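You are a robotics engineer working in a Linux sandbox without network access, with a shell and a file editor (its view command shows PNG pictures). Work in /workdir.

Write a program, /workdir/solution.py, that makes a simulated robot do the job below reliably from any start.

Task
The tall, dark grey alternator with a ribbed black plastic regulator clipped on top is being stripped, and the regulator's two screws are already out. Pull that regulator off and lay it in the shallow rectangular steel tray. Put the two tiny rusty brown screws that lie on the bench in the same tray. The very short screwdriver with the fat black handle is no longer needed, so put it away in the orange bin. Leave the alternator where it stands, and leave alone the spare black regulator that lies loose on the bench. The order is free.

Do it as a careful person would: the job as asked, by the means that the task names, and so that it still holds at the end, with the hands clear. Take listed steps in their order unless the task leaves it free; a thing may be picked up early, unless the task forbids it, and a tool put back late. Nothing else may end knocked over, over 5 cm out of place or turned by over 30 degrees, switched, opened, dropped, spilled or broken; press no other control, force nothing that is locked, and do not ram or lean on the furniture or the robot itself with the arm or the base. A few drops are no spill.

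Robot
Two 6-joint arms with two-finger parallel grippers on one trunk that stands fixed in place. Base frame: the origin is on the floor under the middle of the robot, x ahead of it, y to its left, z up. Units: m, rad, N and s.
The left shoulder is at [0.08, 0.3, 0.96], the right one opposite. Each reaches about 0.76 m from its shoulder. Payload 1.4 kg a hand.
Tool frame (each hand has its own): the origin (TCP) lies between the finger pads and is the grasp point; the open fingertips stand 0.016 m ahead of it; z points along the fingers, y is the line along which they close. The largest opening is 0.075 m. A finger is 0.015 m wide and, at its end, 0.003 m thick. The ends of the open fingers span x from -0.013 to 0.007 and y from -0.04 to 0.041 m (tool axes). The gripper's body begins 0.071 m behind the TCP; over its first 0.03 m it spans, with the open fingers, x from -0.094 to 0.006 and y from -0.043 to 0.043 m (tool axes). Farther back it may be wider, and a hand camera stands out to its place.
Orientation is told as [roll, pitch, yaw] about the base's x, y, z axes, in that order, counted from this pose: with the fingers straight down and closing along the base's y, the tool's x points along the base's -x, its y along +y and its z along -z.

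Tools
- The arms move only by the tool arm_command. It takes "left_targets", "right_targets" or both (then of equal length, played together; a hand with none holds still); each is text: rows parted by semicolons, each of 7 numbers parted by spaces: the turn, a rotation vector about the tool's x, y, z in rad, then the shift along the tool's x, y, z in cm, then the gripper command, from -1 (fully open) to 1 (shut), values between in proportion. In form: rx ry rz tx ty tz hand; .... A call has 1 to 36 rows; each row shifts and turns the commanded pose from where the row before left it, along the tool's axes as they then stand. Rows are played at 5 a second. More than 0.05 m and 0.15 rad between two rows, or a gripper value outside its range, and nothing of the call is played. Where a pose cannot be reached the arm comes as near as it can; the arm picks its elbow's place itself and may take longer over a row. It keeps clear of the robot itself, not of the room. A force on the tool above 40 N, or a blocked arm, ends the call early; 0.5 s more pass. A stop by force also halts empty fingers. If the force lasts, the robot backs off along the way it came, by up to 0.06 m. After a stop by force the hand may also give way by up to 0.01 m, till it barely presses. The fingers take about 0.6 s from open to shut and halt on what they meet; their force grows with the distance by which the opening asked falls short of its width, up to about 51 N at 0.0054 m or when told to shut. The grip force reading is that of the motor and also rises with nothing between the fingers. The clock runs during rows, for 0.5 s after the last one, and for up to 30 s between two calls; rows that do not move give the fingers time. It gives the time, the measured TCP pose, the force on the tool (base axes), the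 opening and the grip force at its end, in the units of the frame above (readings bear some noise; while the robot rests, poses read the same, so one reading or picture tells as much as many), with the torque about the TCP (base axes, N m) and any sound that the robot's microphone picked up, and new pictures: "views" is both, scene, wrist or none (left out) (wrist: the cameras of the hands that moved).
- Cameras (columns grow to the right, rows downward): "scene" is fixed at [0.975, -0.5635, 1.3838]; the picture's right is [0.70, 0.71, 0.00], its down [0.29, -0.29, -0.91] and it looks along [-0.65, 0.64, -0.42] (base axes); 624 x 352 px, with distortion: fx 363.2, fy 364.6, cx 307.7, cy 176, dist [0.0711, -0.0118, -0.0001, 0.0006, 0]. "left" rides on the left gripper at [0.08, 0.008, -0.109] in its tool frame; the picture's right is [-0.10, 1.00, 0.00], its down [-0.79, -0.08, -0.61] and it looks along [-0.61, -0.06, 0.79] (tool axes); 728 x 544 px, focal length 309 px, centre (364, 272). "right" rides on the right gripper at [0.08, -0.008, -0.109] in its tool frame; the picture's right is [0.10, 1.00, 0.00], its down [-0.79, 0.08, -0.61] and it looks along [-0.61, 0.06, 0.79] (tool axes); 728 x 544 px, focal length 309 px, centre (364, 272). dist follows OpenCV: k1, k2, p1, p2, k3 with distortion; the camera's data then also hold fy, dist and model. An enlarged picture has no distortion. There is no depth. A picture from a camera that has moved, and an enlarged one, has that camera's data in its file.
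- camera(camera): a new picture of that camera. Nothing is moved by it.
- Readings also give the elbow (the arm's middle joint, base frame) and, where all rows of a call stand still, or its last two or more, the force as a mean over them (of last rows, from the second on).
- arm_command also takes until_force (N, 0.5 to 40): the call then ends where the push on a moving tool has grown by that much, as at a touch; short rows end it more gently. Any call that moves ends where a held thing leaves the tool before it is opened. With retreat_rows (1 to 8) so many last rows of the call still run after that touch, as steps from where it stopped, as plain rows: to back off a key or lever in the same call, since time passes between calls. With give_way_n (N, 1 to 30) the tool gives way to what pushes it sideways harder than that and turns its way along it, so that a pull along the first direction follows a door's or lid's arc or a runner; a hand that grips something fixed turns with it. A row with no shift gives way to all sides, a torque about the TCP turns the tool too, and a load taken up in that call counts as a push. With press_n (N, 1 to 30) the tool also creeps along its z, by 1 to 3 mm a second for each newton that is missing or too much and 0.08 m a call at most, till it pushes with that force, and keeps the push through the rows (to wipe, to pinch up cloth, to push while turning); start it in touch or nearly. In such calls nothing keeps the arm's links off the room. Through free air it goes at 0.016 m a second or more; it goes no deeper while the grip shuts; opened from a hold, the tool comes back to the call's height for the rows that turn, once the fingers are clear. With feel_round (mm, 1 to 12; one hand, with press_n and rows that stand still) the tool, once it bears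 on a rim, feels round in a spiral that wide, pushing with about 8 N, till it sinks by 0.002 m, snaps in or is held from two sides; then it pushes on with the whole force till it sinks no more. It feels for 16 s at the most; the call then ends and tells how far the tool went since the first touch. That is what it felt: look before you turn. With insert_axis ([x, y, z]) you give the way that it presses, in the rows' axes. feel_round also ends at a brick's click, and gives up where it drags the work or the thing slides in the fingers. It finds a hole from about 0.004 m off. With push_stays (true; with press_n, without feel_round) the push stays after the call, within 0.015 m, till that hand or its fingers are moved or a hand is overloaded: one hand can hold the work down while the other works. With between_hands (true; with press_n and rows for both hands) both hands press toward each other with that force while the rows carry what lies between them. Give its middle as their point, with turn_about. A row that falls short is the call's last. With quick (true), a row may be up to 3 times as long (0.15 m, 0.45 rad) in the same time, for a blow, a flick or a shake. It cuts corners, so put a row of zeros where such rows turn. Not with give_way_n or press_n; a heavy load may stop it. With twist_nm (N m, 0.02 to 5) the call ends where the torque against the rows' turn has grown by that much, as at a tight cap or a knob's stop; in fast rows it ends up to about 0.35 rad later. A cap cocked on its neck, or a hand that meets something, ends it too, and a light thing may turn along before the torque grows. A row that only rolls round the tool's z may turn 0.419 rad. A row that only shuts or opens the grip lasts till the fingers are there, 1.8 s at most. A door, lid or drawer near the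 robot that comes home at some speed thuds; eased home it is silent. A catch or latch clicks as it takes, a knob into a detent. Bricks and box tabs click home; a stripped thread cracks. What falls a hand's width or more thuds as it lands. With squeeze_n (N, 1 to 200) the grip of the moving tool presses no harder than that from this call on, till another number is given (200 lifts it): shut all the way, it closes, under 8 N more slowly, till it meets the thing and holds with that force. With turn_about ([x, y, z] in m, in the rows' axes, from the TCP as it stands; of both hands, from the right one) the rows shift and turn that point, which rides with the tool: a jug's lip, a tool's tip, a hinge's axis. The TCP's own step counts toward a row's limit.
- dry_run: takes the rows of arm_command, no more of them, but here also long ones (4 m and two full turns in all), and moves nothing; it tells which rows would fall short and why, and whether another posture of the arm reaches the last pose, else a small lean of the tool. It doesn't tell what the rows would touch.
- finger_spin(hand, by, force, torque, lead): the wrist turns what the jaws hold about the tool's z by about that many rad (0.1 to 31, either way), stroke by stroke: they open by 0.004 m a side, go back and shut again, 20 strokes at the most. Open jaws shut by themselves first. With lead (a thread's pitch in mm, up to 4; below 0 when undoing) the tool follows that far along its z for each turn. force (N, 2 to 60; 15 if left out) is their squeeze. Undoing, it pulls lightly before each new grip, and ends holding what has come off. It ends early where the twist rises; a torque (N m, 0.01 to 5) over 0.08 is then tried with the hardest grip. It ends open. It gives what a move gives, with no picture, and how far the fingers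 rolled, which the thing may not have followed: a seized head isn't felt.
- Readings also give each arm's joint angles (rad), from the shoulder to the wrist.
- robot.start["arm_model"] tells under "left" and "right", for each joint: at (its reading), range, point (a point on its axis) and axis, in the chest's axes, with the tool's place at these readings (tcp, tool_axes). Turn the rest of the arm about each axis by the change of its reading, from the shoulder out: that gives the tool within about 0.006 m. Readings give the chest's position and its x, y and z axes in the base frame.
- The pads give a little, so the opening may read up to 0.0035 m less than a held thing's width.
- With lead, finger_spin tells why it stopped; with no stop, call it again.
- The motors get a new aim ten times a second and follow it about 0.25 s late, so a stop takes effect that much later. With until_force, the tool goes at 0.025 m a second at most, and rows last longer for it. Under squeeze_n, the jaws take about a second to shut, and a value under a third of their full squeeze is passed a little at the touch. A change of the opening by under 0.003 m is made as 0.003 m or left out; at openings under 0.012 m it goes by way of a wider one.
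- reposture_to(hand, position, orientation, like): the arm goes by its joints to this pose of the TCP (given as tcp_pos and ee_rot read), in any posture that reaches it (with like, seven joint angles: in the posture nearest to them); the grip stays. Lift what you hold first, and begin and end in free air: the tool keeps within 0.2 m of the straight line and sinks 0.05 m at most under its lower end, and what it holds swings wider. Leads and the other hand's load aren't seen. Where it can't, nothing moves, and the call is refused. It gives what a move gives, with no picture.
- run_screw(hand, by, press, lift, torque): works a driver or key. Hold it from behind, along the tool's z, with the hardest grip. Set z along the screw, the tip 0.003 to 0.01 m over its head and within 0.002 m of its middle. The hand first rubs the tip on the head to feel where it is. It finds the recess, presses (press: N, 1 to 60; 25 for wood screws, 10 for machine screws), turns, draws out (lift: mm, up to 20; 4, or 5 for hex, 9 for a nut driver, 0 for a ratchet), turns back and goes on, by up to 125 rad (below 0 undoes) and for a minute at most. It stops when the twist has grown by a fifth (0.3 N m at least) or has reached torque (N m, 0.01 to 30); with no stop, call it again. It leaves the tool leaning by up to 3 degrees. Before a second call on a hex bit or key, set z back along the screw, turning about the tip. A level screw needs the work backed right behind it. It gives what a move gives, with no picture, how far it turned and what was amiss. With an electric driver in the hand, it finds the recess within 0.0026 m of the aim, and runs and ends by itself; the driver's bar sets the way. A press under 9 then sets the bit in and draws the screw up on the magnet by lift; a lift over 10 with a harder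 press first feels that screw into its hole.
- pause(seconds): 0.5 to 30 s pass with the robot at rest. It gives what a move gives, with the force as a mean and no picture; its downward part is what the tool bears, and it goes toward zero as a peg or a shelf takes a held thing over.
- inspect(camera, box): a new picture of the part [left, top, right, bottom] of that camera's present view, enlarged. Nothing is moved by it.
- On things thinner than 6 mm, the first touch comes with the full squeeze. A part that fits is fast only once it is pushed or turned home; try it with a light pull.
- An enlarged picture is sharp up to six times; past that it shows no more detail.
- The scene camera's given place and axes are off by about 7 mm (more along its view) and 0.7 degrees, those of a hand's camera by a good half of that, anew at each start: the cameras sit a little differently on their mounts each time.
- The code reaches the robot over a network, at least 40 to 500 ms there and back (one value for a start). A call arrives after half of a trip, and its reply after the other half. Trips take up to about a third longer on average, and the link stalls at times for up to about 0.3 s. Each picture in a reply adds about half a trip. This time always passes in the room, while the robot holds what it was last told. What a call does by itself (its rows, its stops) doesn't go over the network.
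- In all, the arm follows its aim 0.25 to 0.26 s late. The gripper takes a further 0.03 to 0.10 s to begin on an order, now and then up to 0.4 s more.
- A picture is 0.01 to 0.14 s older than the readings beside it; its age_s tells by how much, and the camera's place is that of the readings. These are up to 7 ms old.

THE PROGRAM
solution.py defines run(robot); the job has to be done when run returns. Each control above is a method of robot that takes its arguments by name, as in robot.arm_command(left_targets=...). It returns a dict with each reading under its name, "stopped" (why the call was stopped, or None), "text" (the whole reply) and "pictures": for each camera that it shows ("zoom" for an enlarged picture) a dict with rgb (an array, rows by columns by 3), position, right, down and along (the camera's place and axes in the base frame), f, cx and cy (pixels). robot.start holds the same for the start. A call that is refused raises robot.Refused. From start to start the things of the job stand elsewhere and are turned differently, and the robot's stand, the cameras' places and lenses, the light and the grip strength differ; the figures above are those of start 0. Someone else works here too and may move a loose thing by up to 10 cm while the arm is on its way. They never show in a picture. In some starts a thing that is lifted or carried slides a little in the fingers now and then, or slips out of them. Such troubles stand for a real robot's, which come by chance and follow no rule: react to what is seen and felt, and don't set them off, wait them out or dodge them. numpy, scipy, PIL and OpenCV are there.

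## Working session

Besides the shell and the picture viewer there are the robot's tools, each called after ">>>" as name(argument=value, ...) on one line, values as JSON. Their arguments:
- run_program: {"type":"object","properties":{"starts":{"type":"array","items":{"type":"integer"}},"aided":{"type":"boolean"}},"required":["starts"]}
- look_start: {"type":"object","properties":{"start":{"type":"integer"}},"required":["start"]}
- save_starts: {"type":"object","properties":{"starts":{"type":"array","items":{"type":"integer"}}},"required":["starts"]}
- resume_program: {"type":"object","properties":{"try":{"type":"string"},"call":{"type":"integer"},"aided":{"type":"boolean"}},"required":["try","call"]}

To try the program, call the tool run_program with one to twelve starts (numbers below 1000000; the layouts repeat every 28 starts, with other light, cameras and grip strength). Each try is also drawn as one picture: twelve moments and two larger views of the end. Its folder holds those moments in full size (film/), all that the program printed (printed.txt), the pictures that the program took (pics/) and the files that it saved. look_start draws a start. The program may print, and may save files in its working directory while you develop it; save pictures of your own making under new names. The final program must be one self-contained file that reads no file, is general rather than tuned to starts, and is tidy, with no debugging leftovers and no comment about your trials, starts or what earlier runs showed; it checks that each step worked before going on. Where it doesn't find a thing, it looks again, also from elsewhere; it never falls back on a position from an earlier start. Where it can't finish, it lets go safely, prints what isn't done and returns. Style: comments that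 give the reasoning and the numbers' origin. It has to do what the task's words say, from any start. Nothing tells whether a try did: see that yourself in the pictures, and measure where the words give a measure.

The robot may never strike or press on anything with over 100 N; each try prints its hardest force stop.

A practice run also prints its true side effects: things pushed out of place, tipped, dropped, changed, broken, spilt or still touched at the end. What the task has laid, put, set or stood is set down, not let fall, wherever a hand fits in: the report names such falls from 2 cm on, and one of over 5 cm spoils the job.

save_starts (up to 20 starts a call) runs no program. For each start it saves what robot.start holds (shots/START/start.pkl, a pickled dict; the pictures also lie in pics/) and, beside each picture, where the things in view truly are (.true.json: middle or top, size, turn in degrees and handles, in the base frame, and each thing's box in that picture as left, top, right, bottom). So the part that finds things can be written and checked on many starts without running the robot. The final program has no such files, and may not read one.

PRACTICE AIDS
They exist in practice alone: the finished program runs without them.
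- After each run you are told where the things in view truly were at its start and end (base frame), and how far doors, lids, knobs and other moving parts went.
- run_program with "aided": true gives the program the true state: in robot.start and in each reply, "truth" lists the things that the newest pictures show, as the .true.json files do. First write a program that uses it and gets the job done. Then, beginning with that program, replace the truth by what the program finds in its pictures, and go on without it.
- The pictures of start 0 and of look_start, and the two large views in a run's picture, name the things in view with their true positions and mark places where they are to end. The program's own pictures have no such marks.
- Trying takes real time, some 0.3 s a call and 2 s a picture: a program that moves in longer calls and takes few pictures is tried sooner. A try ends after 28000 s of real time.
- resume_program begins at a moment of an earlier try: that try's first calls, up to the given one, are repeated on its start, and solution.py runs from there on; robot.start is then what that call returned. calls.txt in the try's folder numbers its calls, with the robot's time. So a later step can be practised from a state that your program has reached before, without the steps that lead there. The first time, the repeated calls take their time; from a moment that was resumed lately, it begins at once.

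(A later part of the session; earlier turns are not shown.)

>>> run_program(starts=[178,179,180,181,182,183])

```text
start 178: the program ran to its end; ended at 430 s after 259 calls; force stops 0; side effects: none; picture: runs/081_start178/film.png
truly, at the start (base frame, m): worn regulator middle [0.498, 0.086, 1.022], turned -78.0 degrees; steel parts tray top [0.51, -0.075, 0.883], turned 0.0 degrees; regulator screw middle [0.415, -0.067, 0.886], turned 19.0 degrees; steel parts tray middle [0.51, -0.075, 0.891], turned 0.0 degrees; regulator screw middle [0.401, 0.037, 0.886], turned -20.0 degrees; stubby screwdriver middle [0.545, 0.287, 0.896], turned -90.0 degrees; orange parts bin middle [0.49, -0.2, 0.915], turned 0.0 degrees; red test lead middle [0.401, 0.235, 0.831]; black test lead middle [0.401, 0.204, 0.806]; red test probe middle [0.434, 0.201, 0.885], turned -22.0 degrees; cross-peen hammer middle [0.46, -0.485, 0.894], turned -102.0 degrees; red tool tin middle [0.471, 0.463, 0.892], turned -19.0 degrees; black test probe middle [0.469, 0.139, 0.885], turned -26.0 degrees; cross bit middle [0.463, 0.474, 0.89], turned -105.0 degrees; multimeter dial middle [0.553, 0.362, 0.915], turned to 0.0 degrees (shut -100.0, open 100.0); digital multimeter middle [0.562, 0.363, 0.901], turned -86.0 degrees
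truly, at the end (base frame, m): worn regulator middle [0.529, -0.075, 0.898], turned -91.0 degrees; steel parts tray top [0.51, -0.075, 0.883], turned 0.0 degrees; regulator screw middle [0.464, -0.056, 0.89], turned 15.0 degrees; steel parts tray middle [0.51, -0.075, 0.891], turned 0.0 degrees; regulator screw middle [0.466, -0.09, 0.89], turned -67.0 degrees; stubby screwdriver middle [0.487, -0.198, 0.899], turned -88.0 degrees; orange parts bin middle [0.49, -0.2, 0.915], turned 0.0 degrees; cross-peen hammer middle [0.46, -0.485, 0.894], turned -102.0 degrees; red test lead middle [0.401, 0.235, 0.831]; multimeter dial middle [0.553, 0.362, 0.915], turned to 0.0 degrees (shut -100.0, open 100.0); red tool tin middle [0.471, 0.463, 0.892], turned -19.0 degrees; cross bit middle [0.463, 0.474, 0.89], turned -105.0 degrees; black test probe middle [0.469, 0.139, 0.885], turned -26.0 degrees; digital multimeter middle [0.562, 0.363, 0.901], turned -86.0 degrees; black test lead middle [0.401, 0.204, 0.806]; dirty alternator middle [0.525, 0.092, 0.956], turned -78.0 degrees
truly, parts that move: multimeter dial turns from -100 (shut) to 100 (open) degrees: 0 at the start, 0 to 0 on the way, 0 at the end; wrench socket turns from 0 (shut) to 360 (open) degrees: 0 at the start, 0 to 0 on the way, 0 at the end; wrench trigger slides from 0 (shut) to 7 (open) mm: -0 at the start, -0 to -0 on the way, -0 at the end; wrench direction switch slides from -3 (shut) to 3 (open) mm: -3 at the start, -3 to -3 on the way, -3 at the end; battery release button slides from 0 (shut) to 2 (open) mm: -0 at the start, -0 to -0 on the way, -0 at the end; small bench drawer slides from 0 (shut) to 320 (open) mm: 0 at the start, 0 to 0 on the way, 0 at the end; yellow hold button slides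 from 0 (shut) to 2 (open) mm: -0 at the start, -0 to -0 on the way, -0 at the end

start 179: the program ran to its end; ended at 587 s after 280 calls; force stops 0; side effects: none; picture: runs/081_start179/film.png
truly, at the start (base frame, m): worn regulator middle [0.548, 0.036, 1.022], turned -78.0 degrees; steel parts tray top [0.56, -0.125, 0.883], turned 0.0 degrees; regulator screw middle [0.454, -0.138, 0.886], turned -144.0 degrees; steel parts tray middle [0.56, -0.125, 0.891], turned 0.0 degrees; regulator screw middle [0.47, -0.05, 0.886], turned -90.0 degrees; stubby screwdriver middle [0.595, 0.237, 0.896], turned -90.0 degrees; orange parts bin middle [0.54, -0.25, 0.915], turned 0.0 degrees; red test lead middle [0.451, 0.185, 0.831]; red tool tin middle [0.521, 0.413, 0.892], turned -19.0 degrees; cross bit middle [0.513, 0.424, 0.89], turned -105.0 degrees; black test lead middle [0.451, 0.154, 0.806]; red test probe middle [0.484, 0.151, 0.885], turned -22.0 degrees; multimeter dial middle [0.603, 0.312, 0.915], turned to 0.0 degrees (shut -100.0, open 100.0); digital multimeter middle [0.612, 0.313, 0.901], turned -86.0 degrees; red tin lid middle [0.541, 0.469, 0.892], turned to 180.0 degrees (shut 0.0, open 180.0); black test probe middle [0.519, 0.089, 0.885], turned -26.0 degrees
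truly, at the end (base frame, m): worn regulator middle [0.577, -0.122, 0.898], turned -92.0 degrees; steel parts tray top [0.56, -0.125, 0.883], turned 0.0 degrees; regulator screw middle [0.512, -0.107, 0.89], turned -168.0 degrees; steel parts tray middle [0.56, -0.125, 0.891], turned 0.0 degrees; regulator screw middle [0.516, -0.139, 0.89], turned -120.0 degrees; stubby screwdriver middle [0.538, -0.249, 0.899], turned -90.0 degrees; orange parts bin middle [0.54, -0.25, 0.915], turned 0.0 degrees; red test probe middle [0.484, 0.151, 0.885], turned -22.0 degrees; cross bit middle [0.513, 0.424, 0.89], turned -105.0 degrees; red tool tin middle [0.521, 0.413, 0.892], turned -19.0 degrees; red test lead middle [0.451, 0.185, 0.831]; cross-peen hammer middle [0.51, -0.535, 0.894], turned -102.0 degrees; multimeter dial middle [0.603, 0.312, 0.915], turned to 0.0 degrees (shut -100.0, open 100.0); red tin lid middle [0.541, 0.469, 0.892], turned to 180.0 degrees (shut 0.0, open 180.0); black test lead middle [0.451, 0.154, 0.806]; digital multimeter middle [0.612, 0.313, 0.901], turned -86.0 degrees
truly, parts that move: multimeter dial turns from -100 (shut) to 100 (open) degrees: 0 at the start, 0 to 0 on the way, 0 at the end; red tin lid turns from 0 (shut) to 180 (open) degrees: 180 at the start, 180 to 180 on the way, 180 at the end; wrench socket turns from 0 (shut) to 360 (open) degrees: 0 at the start, 0 to 0 on the way, 0 at the end; wrench direction switch slides from -3 (shut) to 3 (open) mm: -3 at the start, -3 to -3 on the way, -3 at the end; small bench drawer slides from 0 (shut) to 320 (open) mm: 0 at the start, 0 to 0 on the way, 0 at the end; wrench trigger slides from 0 (shut) to 7 (open) mm: -0 at the start, -0 to -0 on the way, -0 at the end; battery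 release button slides from 0 (shut) to 2 (open) mm: -0 at the start, -0 to -0 on the way, -0 at the end; yellow hold button slides from 0 (shut) to 2 (open) mm: -0 at the start, -0 to -0 on the way, -0 at the end

start 180: the program ran to its end; ended at 2698 s after 1390 calls; force stops 0; side effects: none; picture: runs/081_start180/film.png
truly, at the start (base frame, m): worn regulator middle [0.498, 0.036, 1.022], turned -78.0 degrees; steel parts tray top [0.51, -0.125, 0.883], turned 0.0 degrees; regulator screw middle [0.41, -0.162, 0.886], turned 36.0 degrees; steel parts tray middle [0.51, -0.125, 0.891], turned 0.0 degrees; regulator screw middle [0.406, -0.077, 0.886], turned 140.0 degrees; stubby screwdriver middle [0.545, 0.237, 0.896], turned -90.0 degrees; orange parts bin middle [0.49, -0.25, 0.915], turned 0.0 degrees; red test lead middle [0.401, 0.185, 0.831]; black test lead middle [0.401, 0.154, 0.806]; red tool tin middle [0.471, 0.413, 0.892], turned -19.0 degrees; red test probe middle [0.434, 0.151, 0.885], turned -22.0 degrees; cross-peen hammer middle [0.46, -0.535, 0.894], turned -102.0 degrees; multimeter dial middle [0.553, 0.312, 0.915], turned to 0.0 degrees (shut -100.0, open 100.0); red tin lid middle [0.491, 0.469, 0.892], turned to 180.0 degrees (shut 0.0, open 180.0); digital multimeter middle [0.562, 0.313, 0.901], turned -86.0 degrees; black test probe middle [0.469, 0.089, 0.885], turned -26.0 degrees
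truly, at the end (base frame, m): worn regulator middle [0.522, -0.117, 0.898], turned -89.0 degrees; steel parts tray top [0.51, -0.126, 0.883], turned 1.0 degrees; regulator screw middle [0.462, -0.109, 0.888], turned 14.0 degrees; steel parts tray middle [0.51, -0.126, 0.891], turned 1.0 degrees; regulator screw middle [0.465, -0.14, 0.888], turned 126.0 degrees; stubby screwdriver middle [0.534, -0.045, 0.896], turned -99.0 degrees; orange parts bin middle [0.49, -0.25, 0.915], turned 0.0 degrees; cross-peen hammer middle [0.46, -0.535, 0.894], turned -102.0 degrees; red tool tin middle [0.471, 0.413, 0.892], turned -19.0 degrees; red test probe middle [0.434, 0.151, 0.885], turned -22.0 degrees; multimeter dial middle [0.553, 0.312, 0.915], turned to 0.0 degrees (shut -100.0, open 100.0); red test lead middle [0.401, 0.185, 0.831]; digital multimeter middle [0.562, 0.313, 0.901], turned -86.0 degrees; wrench socket middle [0.637, 0.263, 1.07], turned to 0.0 degrees (shut 0.0, open 360.0); red tin lid middle [0.491, 0.469, 0.892], turned to 180.0 degrees (shut 0.0, open 180.0); black test probe middle [0.469, 0.089, 0.885], turned -26.0 degrees
truly, parts that move: multimeter dial turns from -100 (shut) to 100 (open) degrees: 0 at the start, 0 to 0 on the way, 0 at the end; red tin lid turns from 0 (shut) to 180 (open) degrees: 180 at the start, 180 to 180 on the way, 180 at the end; wrench socket turns from 0 (shut) to 360 (open) degrees: 0 at the start, 0 to 0 on the way, 0 at the end; yellow hold button slides from 0 (shut) to 2 (open) mm: -0 at the start, -0 to -0 on the way, -0 at the end; wrench trigger slides from 0 (shut) to 7 (open) mm: -0 at the start, -0 to -0 on the way, -0 at the end; battery release button slides from 0 (shut) to 2 (open) mm: -0 at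 the start, -0 to -0 on the way, -0 at the end; wrench direction switch slides from -3 (shut) to 3 (open) mm: -3 at the start, -3 to -3 on the way, -3 at the end; small bench drawer slides from 0 (shut) to 320 (open) mm: 0 at the start, 0 to 0 on the way, 0 at the end
Not done: the screwdriver into the orange bin: the fingers shut to 0.0 mm at the screwdriver.

start 181: the program ran to its end; ended at 450 s after 287 calls; force stops 0; side effects: none; picture: runs/081_start181/film.png
truly, at the start (base frame, m): worn regulator middle [0.548, 0.086, 1.022], turned -78.0 degrees; steel parts tray top [0.56, -0.075, 0.883], turned 0.0 degrees; regulator screw middle [0.451, -0.008, 0.886], turned -179.0 degrees; steel parts tray middle [0.56, -0.075, 0.891], turned 0.0 degrees; regulator screw middle [0.457, -0.11, 0.886], turned 160.0 degrees; stubby screwdriver middle [0.595, 0.287, 0.896], turned -90.0 degrees; orange parts bin middle [0.54, -0.2, 0.915], turned 0.0 degrees; red test lead middle [0.451, 0.235, 0.831]; red test probe middle [0.484, 0.201, 0.885], turned -22.0 degrees; black test lead middle [0.451, 0.204, 0.806]; cross bit middle [0.513, 0.46, 0.89], turned -103.0 degrees; red tool tin middle [0.521, 0.463, 0.892], turned -19.0 degrees; black test probe middle [0.519, 0.139, 0.885], turned -26.0 degrees; cross bit middle [0.513, 0.474, 0.89], turned -105.0 degrees; flat bit middle [0.552, 0.446, 0.89], turned -113.0 degrees; multimeter dial middle [0.603, 0.362, 0.915], turned to 0.0 degrees (shut -100.0, open 100.0)
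truly, at the end (base frame, m): worn regulator middle [0.577, -0.075, 0.898], turned -91.0 degrees; steel parts tray top [0.56, -0.074, 0.883], turned 0.0 degrees; regulator screw middle [0.514, -0.09, 0.89], turned 145.0 degrees; steel parts tray middle [0.56, -0.074, 0.891], turned 0.0 degrees; regulator screw middle [0.516, -0.056, 0.89], turned 174.0 degrees; stubby screwdriver middle [0.532, -0.202, 0.899], turned -90.0 degrees; orange parts bin middle [0.54, -0.2, 0.915], turned 0.0 degrees; red test probe middle [0.484, 0.201, 0.885], turned -22.0 degrees; cross-peen hammer middle [0.51, -0.485, 0.894], turned -102.0 degrees; red test lead middle [0.451, 0.235, 0.831]; cross bit middle [0.513, 0.46, 0.89], turned -103.0 degrees; red tool tin middle [0.521, 0.463, 0.892], turned -19.0 degrees; black test probe middle [0.519, 0.139, 0.885], turned -26.0 degrees; cross bit middle [0.513, 0.474, 0.89], turned -105.0 degrees; black test lead middle [0.451, 0.204, 0.806]; multimeter dial middle [0.603, 0.362, 0.915], turned to 0.0 degrees (shut -100.0, open 100.0)
truly, parts that move: multimeter dial turns from -100 (shut) to 100 (open) degrees: 0 at the start, 0 to 0 on the way, 0 at the end; wrench socket turns from 0 (shut) to 360 (open) degrees: 0 at the start, 0 to 0 on the way, 0 at the end; wrench direction switch slides from -3 (shut) to 3 (open) mm: -3 at the start, -3 to -3 on the way, -3 at the end; wrench trigger slides from 0 (shut) to 7 (open) mm: -0 at the start, -0 to -0 on the way, -0 at the end; small bench drawer slides from 0 (shut) to 320 (open) mm: 0 at the start, 0 to 0 on the way, 0 at the end; yellow hold button slides from 0 (shut) to 2 (open) mm: -0 at the start, -0 to -0 on the way, -0 at the end; battery release button slides from 0 (shut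) to 2 (open) mm: -0 at the start, -0 to -0 on the way, -0 at the end

start 182: the program ran to its end; ended at 469 s after 275 calls; force stops 0; side effects: none; picture: runs/081_start182/film.png
truly, at the start (base frame, m): worn regulator middle [0.548, 0.036, 1.022], turned -78.0 degrees; steel parts tray top [0.56, -0.125, 0.883], turned 0.0 degrees; regulator screw middle [0.461, -0.113, 0.886], turned -18.0 degrees; steel parts tray middle [0.56, -0.125, 0.891], turned 0.0 degrees; stubby screwdriver middle [0.595, 0.237, 0.896], turned -90.0 degrees; orange parts bin middle [0.54, -0.25, 0.915], turned 0.0 degrees; red test lead middle [0.451, 0.185, 0.831]; red tool tin middle [0.521, 0.413, 0.892], turned -19.0 degrees; black test lead middle [0.451, 0.154, 0.806]; red test probe middle [0.484, 0.151, 0.885], turned -22.0 degrees; multimeter dial middle [0.603, 0.312, 0.915], turned to 0.0 degrees (shut -100.0, open 100.0); digital multimeter middle [0.612, 0.313, 0.901], turned -86.0 degrees; red tin lid middle [0.541, 0.469, 0.892], turned to 180.0 degrees (shut 0.0, open 180.0); black test probe middle [0.519, 0.089, 0.885], turned -26.0 degrees; cross-peen hammer middle [0.51, -0.535, 0.894], turned -102.0 degrees; spare regulator middle [0.637, 0.166, 0.894], turned -138.0 degrees
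truly, at the end (base frame, m): worn regulator middle [0.577, -0.124, 0.898], turned -90.0 degrees; steel parts tray top [0.56, -0.125, 0.883], turned 0.0 degrees; regulator screw middle [0.511, -0.141, 0.89], turned -23.0 degrees; steel parts tray middle [0.56, -0.125, 0.891], turned 0.0 degrees; regulator screw middle [0.516, -0.106, 0.89], turned -161.0 degrees; stubby screwdriver middle [0.541, -0.247, 0.899], turned -90.0 degrees; orange parts bin middle [0.54, -0.25, 0.915], turned 0.0 degrees; red test probe middle [0.484, 0.151, 0.885], turned -22.0 degrees; red tool tin middle [0.521, 0.413, 0.892], turned -19.0 degrees; red test lead middle [0.451, 0.185, 0.831]; cross-peen hammer middle [0.51, -0.535, 0.894], turned -102.0 degrees; multimeter dial middle [0.603, 0.312, 0.915], turned to 0.0 degrees (shut -100.0, open 100.0); red tin lid middle [0.541, 0.469, 0.892], turned to 180.0 degrees (shut 0.0, open 180.0); black test lead middle [0.451, 0.154, 0.806]; digital multimeter middle [0.612, 0.313, 0.901], turned -86.0 degrees; black test probe middle [0.519, 0.089, 0.885], turned -26.0 degrees
truly, parts that move: multimeter dial turns from -100 (shut) to 100 (open) degrees: 0 at the start, 0 to 0 on the way, 0 at the end; red tin lid turns from 0 (shut) to 180 (open) degrees: 180 at the start, 180 to 180 on the way, 180 at the end; small bench drawer slides from 0 (shut) to 320 (open) mm: 0 at the start, 0 to 0 on the way, 0 at the end; wrench socket turns from 0 (shut) to 360 (open) degrees: 0 at the start, 0 to 0 on the way, 0 at the end; wrench trigger slides from 0 (shut) to 7 (open) mm: -0 at the start, -0 to -0 on the way, -0 at the end; battery release button slides from 0 (shut) to 2 (open) mm: -0 at the start, -0 to -0 on the way, -0 at the end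; yellow hold button slides from 0 (shut) to 2 (open) mm: -0 at the start, -0 to -0 on the way, -0 at the end; wrench direction switch slides from -3 (shut) to 3 (open) mm: -3 at the start, -3 to -3 on the way, -3 at the end

start 183: the program ran to its end; ended at 578 s after 281 calls; force stops 0; side effects: none; picture: runs/081_start183/film.png
truly, at the start (base frame, m): worn regulator middle [0.598, 0.036, 1.022], turned -78.0 degrees; steel parts tray top [0.61, -0.125, 0.883], turned 0.0 degrees; regulator screw middle [0.509, -0.112, 0.886], turned -130.0 degrees; steel parts tray middle [0.61, -0.125, 0.891], turned 0.0 degrees; regulator screw middle [0.515, -0.077, 0.886], turned -129.0 degrees; stubby screwdriver middle [0.645, 0.237, 0.896], turned -90.0 degrees; orange parts bin middle [0.59, -0.25, 0.915], turned 0.0 degrees; red test lead middle [0.501, 0.185, 0.831]; black test lead middle [0.501, 0.154, 0.806]; red test probe middle [0.534, 0.151, 0.885], turned -22.0 degrees; red tool tin middle [0.571, 0.413, 0.892], turned -19.0 degrees; cross bit middle [0.563, 0.424, 0.89], turned -105.0 degrees; cross-peen hammer middle [0.56, -0.535, 0.894], turned -102.0 degrees; red tin lid middle [0.591, 0.469, 0.892], turned to 180.0 degrees (shut 0.0, open 180.0); multimeter dial middle [0.653, 0.312, 0.915], turned to 0.0 degrees (shut -100.0, open 100.0); digital multimeter middle [0.662, 0.313, 0.901], turned -86.0 degrees
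truly, at the end (base frame, m): worn regulator middle [0.63, -0.128, 0.898], turned -89.0 degrees; steel parts tray top [0.61, -0.125, 0.883], turned 0.0 degrees; regulator screw middle [0.564, -0.107, 0.89], turned -132.0 degrees; steel parts tray middle [0.61, -0.125, 0.891], turned 0.0 degrees; regulator screw middle [0.567, -0.141, 0.89], turned -125.0 degrees; stubby screwdriver middle [0.587, -0.251, 0.897], turned 1.0 degrees; orange parts bin middle [0.59, -0.25, 0.915], turned 0.0 degrees; red test probe middle [0.534, 0.151, 0.885], turned -22.0 degrees; red test lead middle [0.501, 0.185, 0.831]; cross-peen hammer middle [0.56, -0.535, 0.894], turned -102.0 degrees; cross bit middle [0.563, 0.424, 0.89], turned -105.0 degrees; red tool tin middle [0.571, 0.413, 0.892], turned -19.0 degrees; black test lead middle [0.501, 0.154, 0.806]; multimeter dial middle [0.653, 0.312, 0.915], turned to 0.0 degrees (shut -100.0, open 100.0); red tin lid middle [0.591, 0.469, 0.892], turned to 180.0 degrees (shut 0.0, open 180.0); black test probe middle [0.569, 0.089, 0.885], turned -26.0 degrees
truly, parts that move: red tin lid turns from 0 (shut) to 180 (open) degrees: 180 at the start, 180 to 180 on the way, 180 at the end; multimeter dial turns from -100 (shut) to 100 (open) degrees: 0 at the start, 0 to 0 on the way, 0 at the end; small bench drawer slides from 0 (shut) to 320 (open) mm: 0 at the start, 0 to 0 on the way, 0 at the end; wrench trigger slides from 0 (shut) to 7 (open) mm: -0 at the start, -0 to -0 on the way, -0 at the end; wrench direction switch slides from -3 (shut) to 3 (open) mm: -3 at the start, -3 to -3 on the way, -3 at the end; wrench socket turns from 0 (shut) to 360 (open) degrees: 0 at the start, 0 to 0 on the way, 0 at the end; yellow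 hold button slides from 0 (shut) to 2 (open) mm: -0 at the start, -0 to -0 on the way, -0 at the end; battery release button slides from 0 (shut) to 2 (open) mm: -0 at the start, -0 to -0 on the way, -0 at the end
```

```bash
cd /workdir; md5sum solution.py; cat runs/081_start180/printed.txt | tail -10; for s in 174 175 176 177; do echo "== $s"; cat runs/080_start$s/printed.txt | tail -3; done; for s in 178 179 181 182 183; do echo "== $s"; cat runs/081_start$s/printed.txt | tail -3; done; grep -il "left the tool\|slid\|slip\|thud" runs/08[01]_start*/calls.txt; head -5 runs/081_start180/calls.txt | cut -c1-250
```

```text
aa6c55099ee85e3b9e4ef52fd06b830c  solution.py
Not done: the screwdriver into the orange bin: the fingers shut to 0.0 mm at the screwdriver.
== 174
== 175
== 176
== 177
== 178
== 179
== 181
== 182
== 183
1 1.6 s arm_command
2 3.2 s arm_command
3 4.8 s arm_command
4 6.6 s arm_command
5 8.5 s arm_command
```

View /workdir/runs/081_start180/film.png

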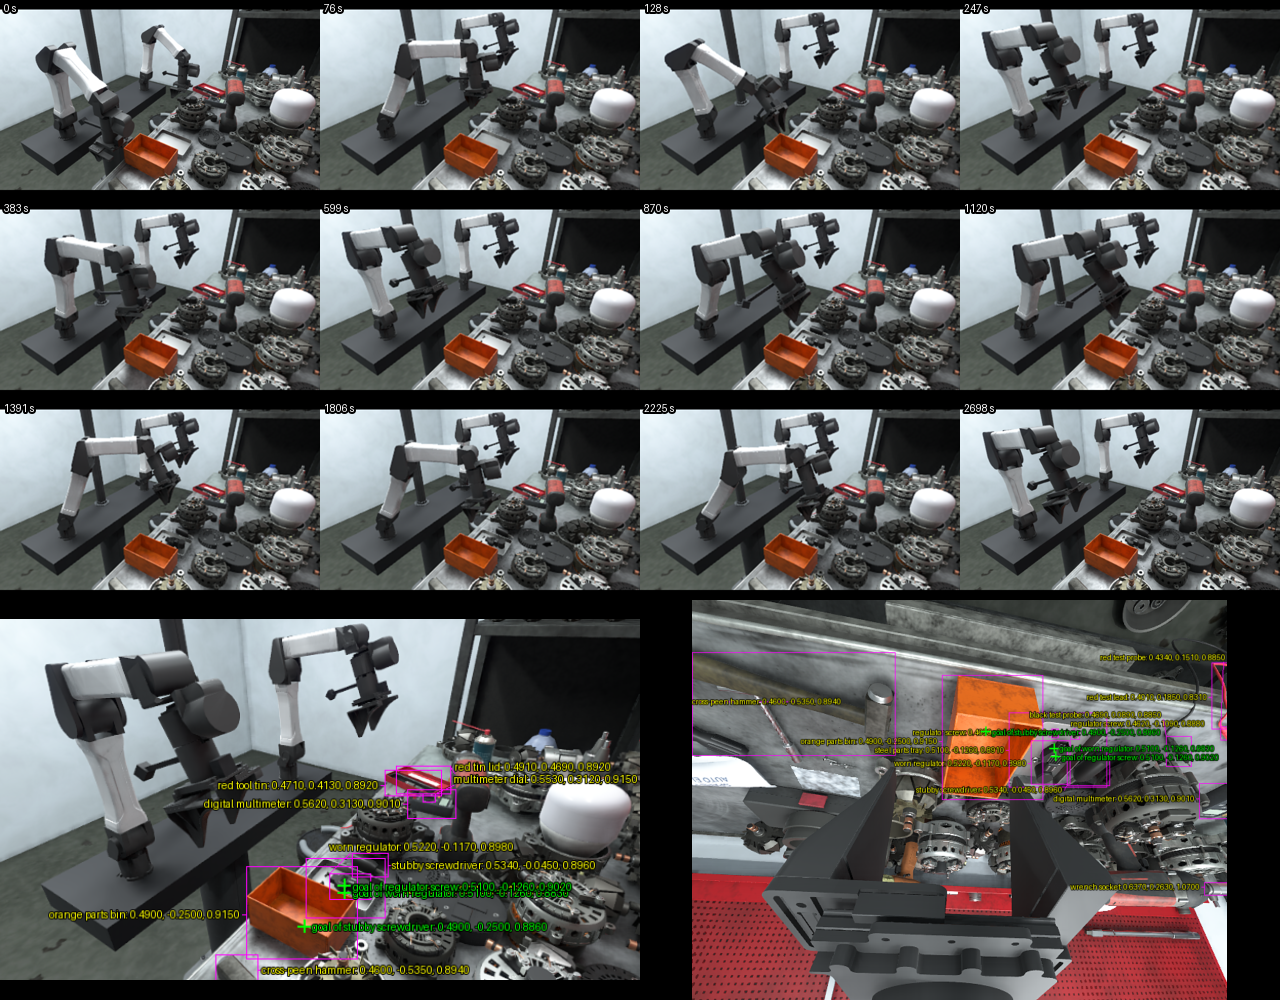

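View /workdir/runs/081_start183/film.png

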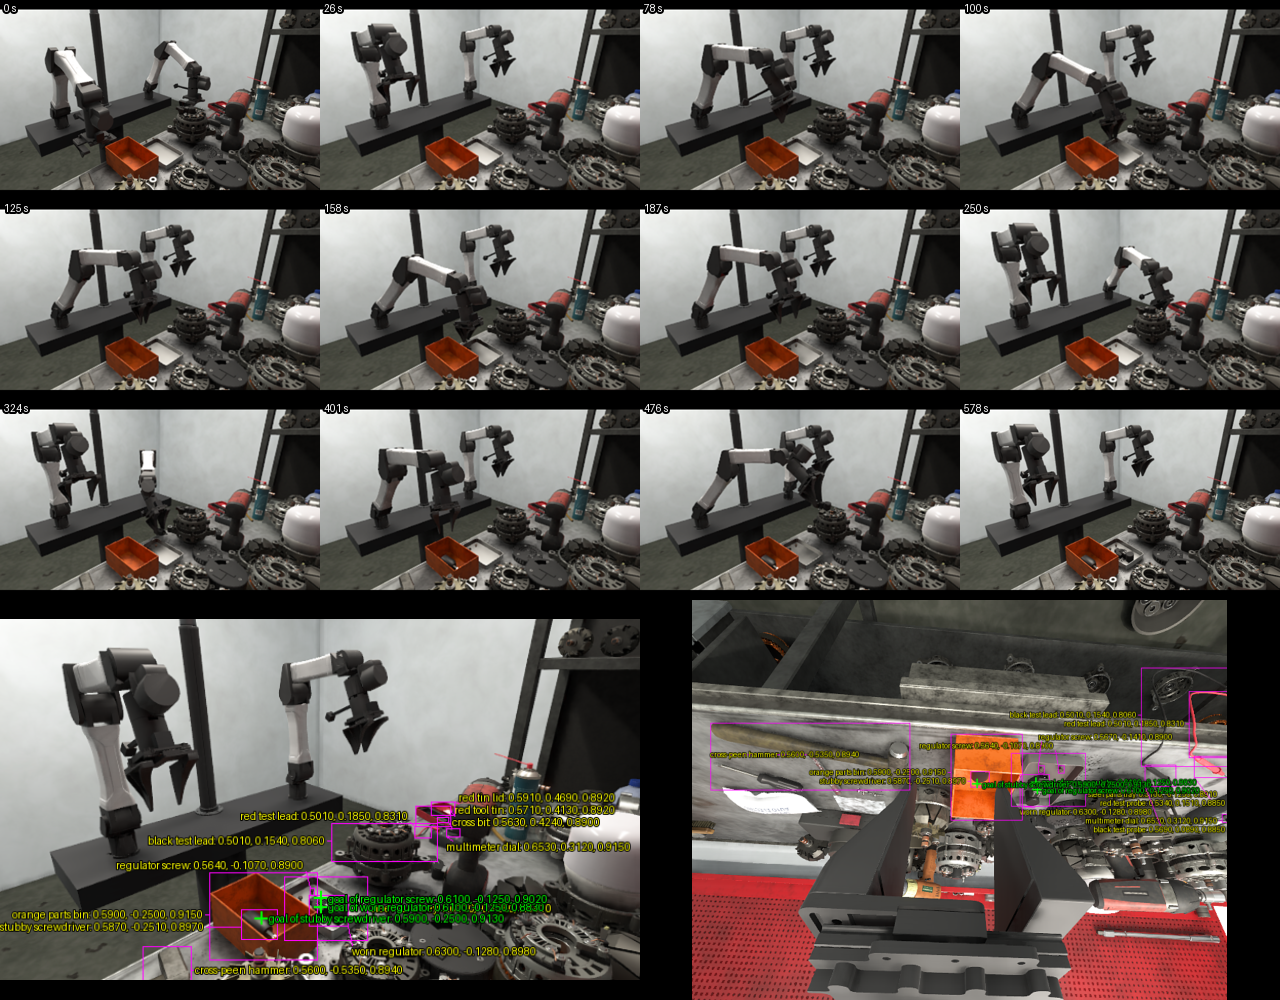

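```bash
cd /workdir/runs/081_start180; ls | head; ls pics | grep -c png; ls pics | grep png | head -90 | tr '\n' ' '; echo; sed -n '150,260p' calls.txt | tr '\n' ';' | cut -c1-3500
```

```text
calls.txt
film
film.png
pics
printed.txt
solution.py
662
000_left.png 000_right.png 000_scene.png 003_left.png 004_left.png 006_left.png 007_left.png 008_left.png 010_left.png 011_left.png 014_right.png 015_right.png 016_right.png 018_right.png 019_right.png 020_right.png 022_right.png 027_right.png 029_right.png 031_right.png 035_right.png 036_zoom.png 052_right.png 064_right.png 066_right.png 069_right.png 071_right.png 073_right.png 076_right.png 080_right.png 081_zoom.png 096_right.png 1000_right.png 1002_right.png 1004_right.png 1006_right.png 1009_left.png 1011_left.png 1013_left.png 1016_right.png 1018_right.png 1020_right.png 1023_right.png 1025_right.png 1027_right.png 1029_right.png 1031_right.png 1033_right.png 1035_right.png 1037_right.png 1039_right.png 1041_right.png 1043_right.png 1045_right.png 1047_right.png 1049_right.png 1051_right.png 1053_left.png 1054_left.png 1055_left.png 1056_left.png 1057_left.png 1058_left.png 1059_left.png 1061_right.png 1062_right.png 1063_right.png 1064_right.png 1065_right.png 1066_right.png 1067_right.png 1070_right.png 1072_right.png 1074_right.png 1076_right.png 1078_right.png 1081_right.png 1084_right.png 1087_right.png 1089_right.png 1091_right.png 1093_right.png 1095_right.png 1097_right.png 1099_right.png 1101_right.png 1103_right.png 1105_left.png 1106_left.png 1107_left.png 
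150 267.5 s camera;151 269.5 s arm_command;152 269.6 s camera;153 271.6 s arm_command;154 271.6 s camera;155 277.6 s arm_command;156 277.6 s camera;157 279.8 s arm_command;158 279.9 s camera;159 282.0 s arm_command;160 282.1 s camera;161 288.1 s arm_command;162 288.2 s camera;163 290.2 s arm_command;164 290.2 s camera;165 292.2 s arm_command;166 292.3 s camera;167 298.6 s arm_command;168 299.6 s arm_command;169 301.5 s arm_command;170 303.3 s arm_command;171 305.3 s arm_command;172 307.4 s arm_command;173 309.4 s arm_command;174 311.2 s arm_command;175 314.7 s arm_command;176 315.7 s arm_command;177 317.6 s arm_command;178 319.4 s arm_command;179 321.4 s arm_command;180 323.5 s arm_command;181 325.5 s arm_command;182 327.4 s arm_command;183 330.8 s arm_command;184 338.6 s arm_command;185 340.6 s arm_command;186 340.7 s camera;187 342.6 s arm_command;188 342.7 s camera;189 344.6 s arm_command;190 344.7 s camera;191 349.4 s arm_command;192 352.7 s arm_command;193 352.8 s camera;194 354.9 s arm_command;195 355.0 s camera;196 357.0 s arm_command;197 357.1 s camera;198 363.0 s arm_command;199 363.0 s camera;200 365.0 s arm_command;201 365.0 s camera;202 367.0 s arm_command;203 367.1 s camera;204 371.8 s arm_command;205 371.9 s camera;206 373.8 s arm_command;207 373.9 s camera;208 375.9 s arm_command;209 376.0 s camera;210 380.6 s arm_command;211 380.7 s camera;212 382.6 s arm_command;213 382.7 s camera;214 384.7 s arm_command;215 384.7 s camera;216 391.8 s arm_command;217 391.8 s camera;218 394.1 s arm_command;219 394.2 s camera;220 396.5 s arm_command;221 396.6 s camera;222 403.4 s arm_command;223 403.4 s camera;224 405.4 s arm_command;225 405.5 s camera;226 407.5 s arm_command;227 407.5 s camera;228 413.1 s arm_command;229 413.1 s camera;230 415.1 s arm_command;231 415.2 s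 camera;232 417.1 s arm_command;233 417.2 s camera;234 423.5 s arm_command;235 424.9 s arm_command;236 426.0 s arm_command;237 426.1 s camera;238 428.3 s arm_command;239 428.4 s camera;240 430.8 s arm_command;241 430.9 s camera;242 436.9 s arm_command;243 437.8 s arm_command;244 439.6 s arm_command;245 441.5 s arm_command;246 443.5 s arm_command;247 445.6 s arm_command;248 447.6 s arm_command;249 449.4 s arm_command;250 452.9 s arm_command;251 453.9 s arm_command;252 455.8 s arm_command;253 457.6 s arm_command;254 459.6 s arm_command;255 461.7 s arm_command;256 463.7 s arm_command;257 465.5 s arm_command;258 469.0 s arm_command;259 477.2 s arm_command;260 477.3 s camera;
```

```bash
cd /workdir/runs/081_start180; python3 - <<'E'
import os,re
from PIL import Image, ImageDraw
fs=sorted([(int(f.split('_')[0]),f) for f in os.listdir('pics') if f.endswith('.png')])
print([f for n,f in fs if 96<=n<=420 and 'left' in f])
print([f for n,f in fs if 96<=n<=160])
sel=[f for n,f in fs if 100<=n<=520]
step=max(1,len(sel)//30)
sel=sel[::step][:30]
W,H=300,224
im=Image.new('RGB',(W*6,H*5))
for i,f in enumerate(sel):
    p=Image.open('pics/'+f).convert('RGB').resize((W,H))
    ImageDraw.Draw(p).text((3,3),f,fill=(255,255,0))
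    im.paste(p,((i%6)*W,(i//6)*H))
im.save('/workdir/sheet180.png')
E
```

```text
['123_left.png', '125_left.png', '127_left.png', '131_left.png', '154_left.png', '197_left.png', '198_left.png', '199_left.png', '200_left.png', '201_left.png', '202_left.png', '204_left.png', '217_left.png', '219_left.png', '222_left.png', '279_left.png', '280_left.png', '281_left.png', '282_left.png', '283_left.png', '284_left.png', '286_left.png', '312_left.png', '315_left.png', '317_left.png', '354_left.png', '355_left.png', '356_left.png', '357_left.png', '358_left.png', '359_left.png', '360_left.png', '385_left.png', '388_left.png', '390_left.png']
['096_right.png', '115_right.png', '117_right.png', '119_right.png', '123_left.png', '125_left.png', '127_left.png', '131_left.png', '154_left.png']
```

View /workdir/sheet180.png

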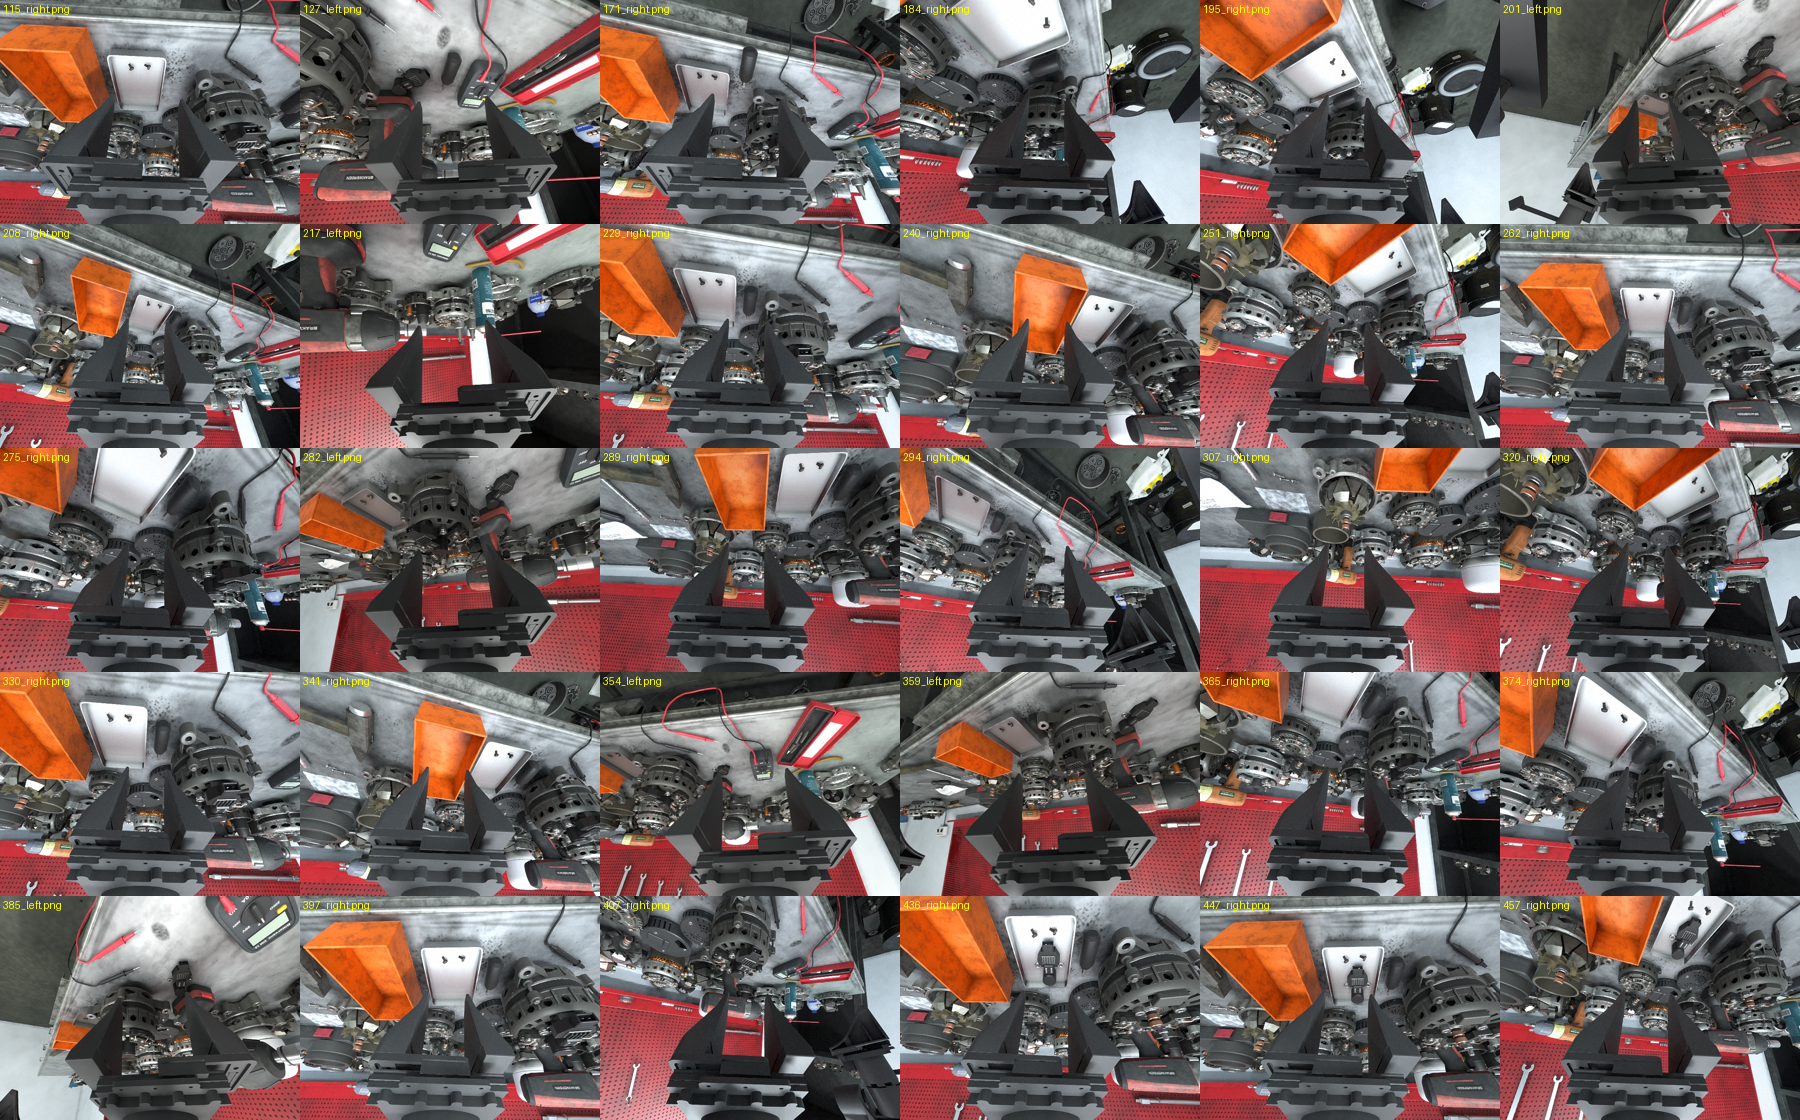

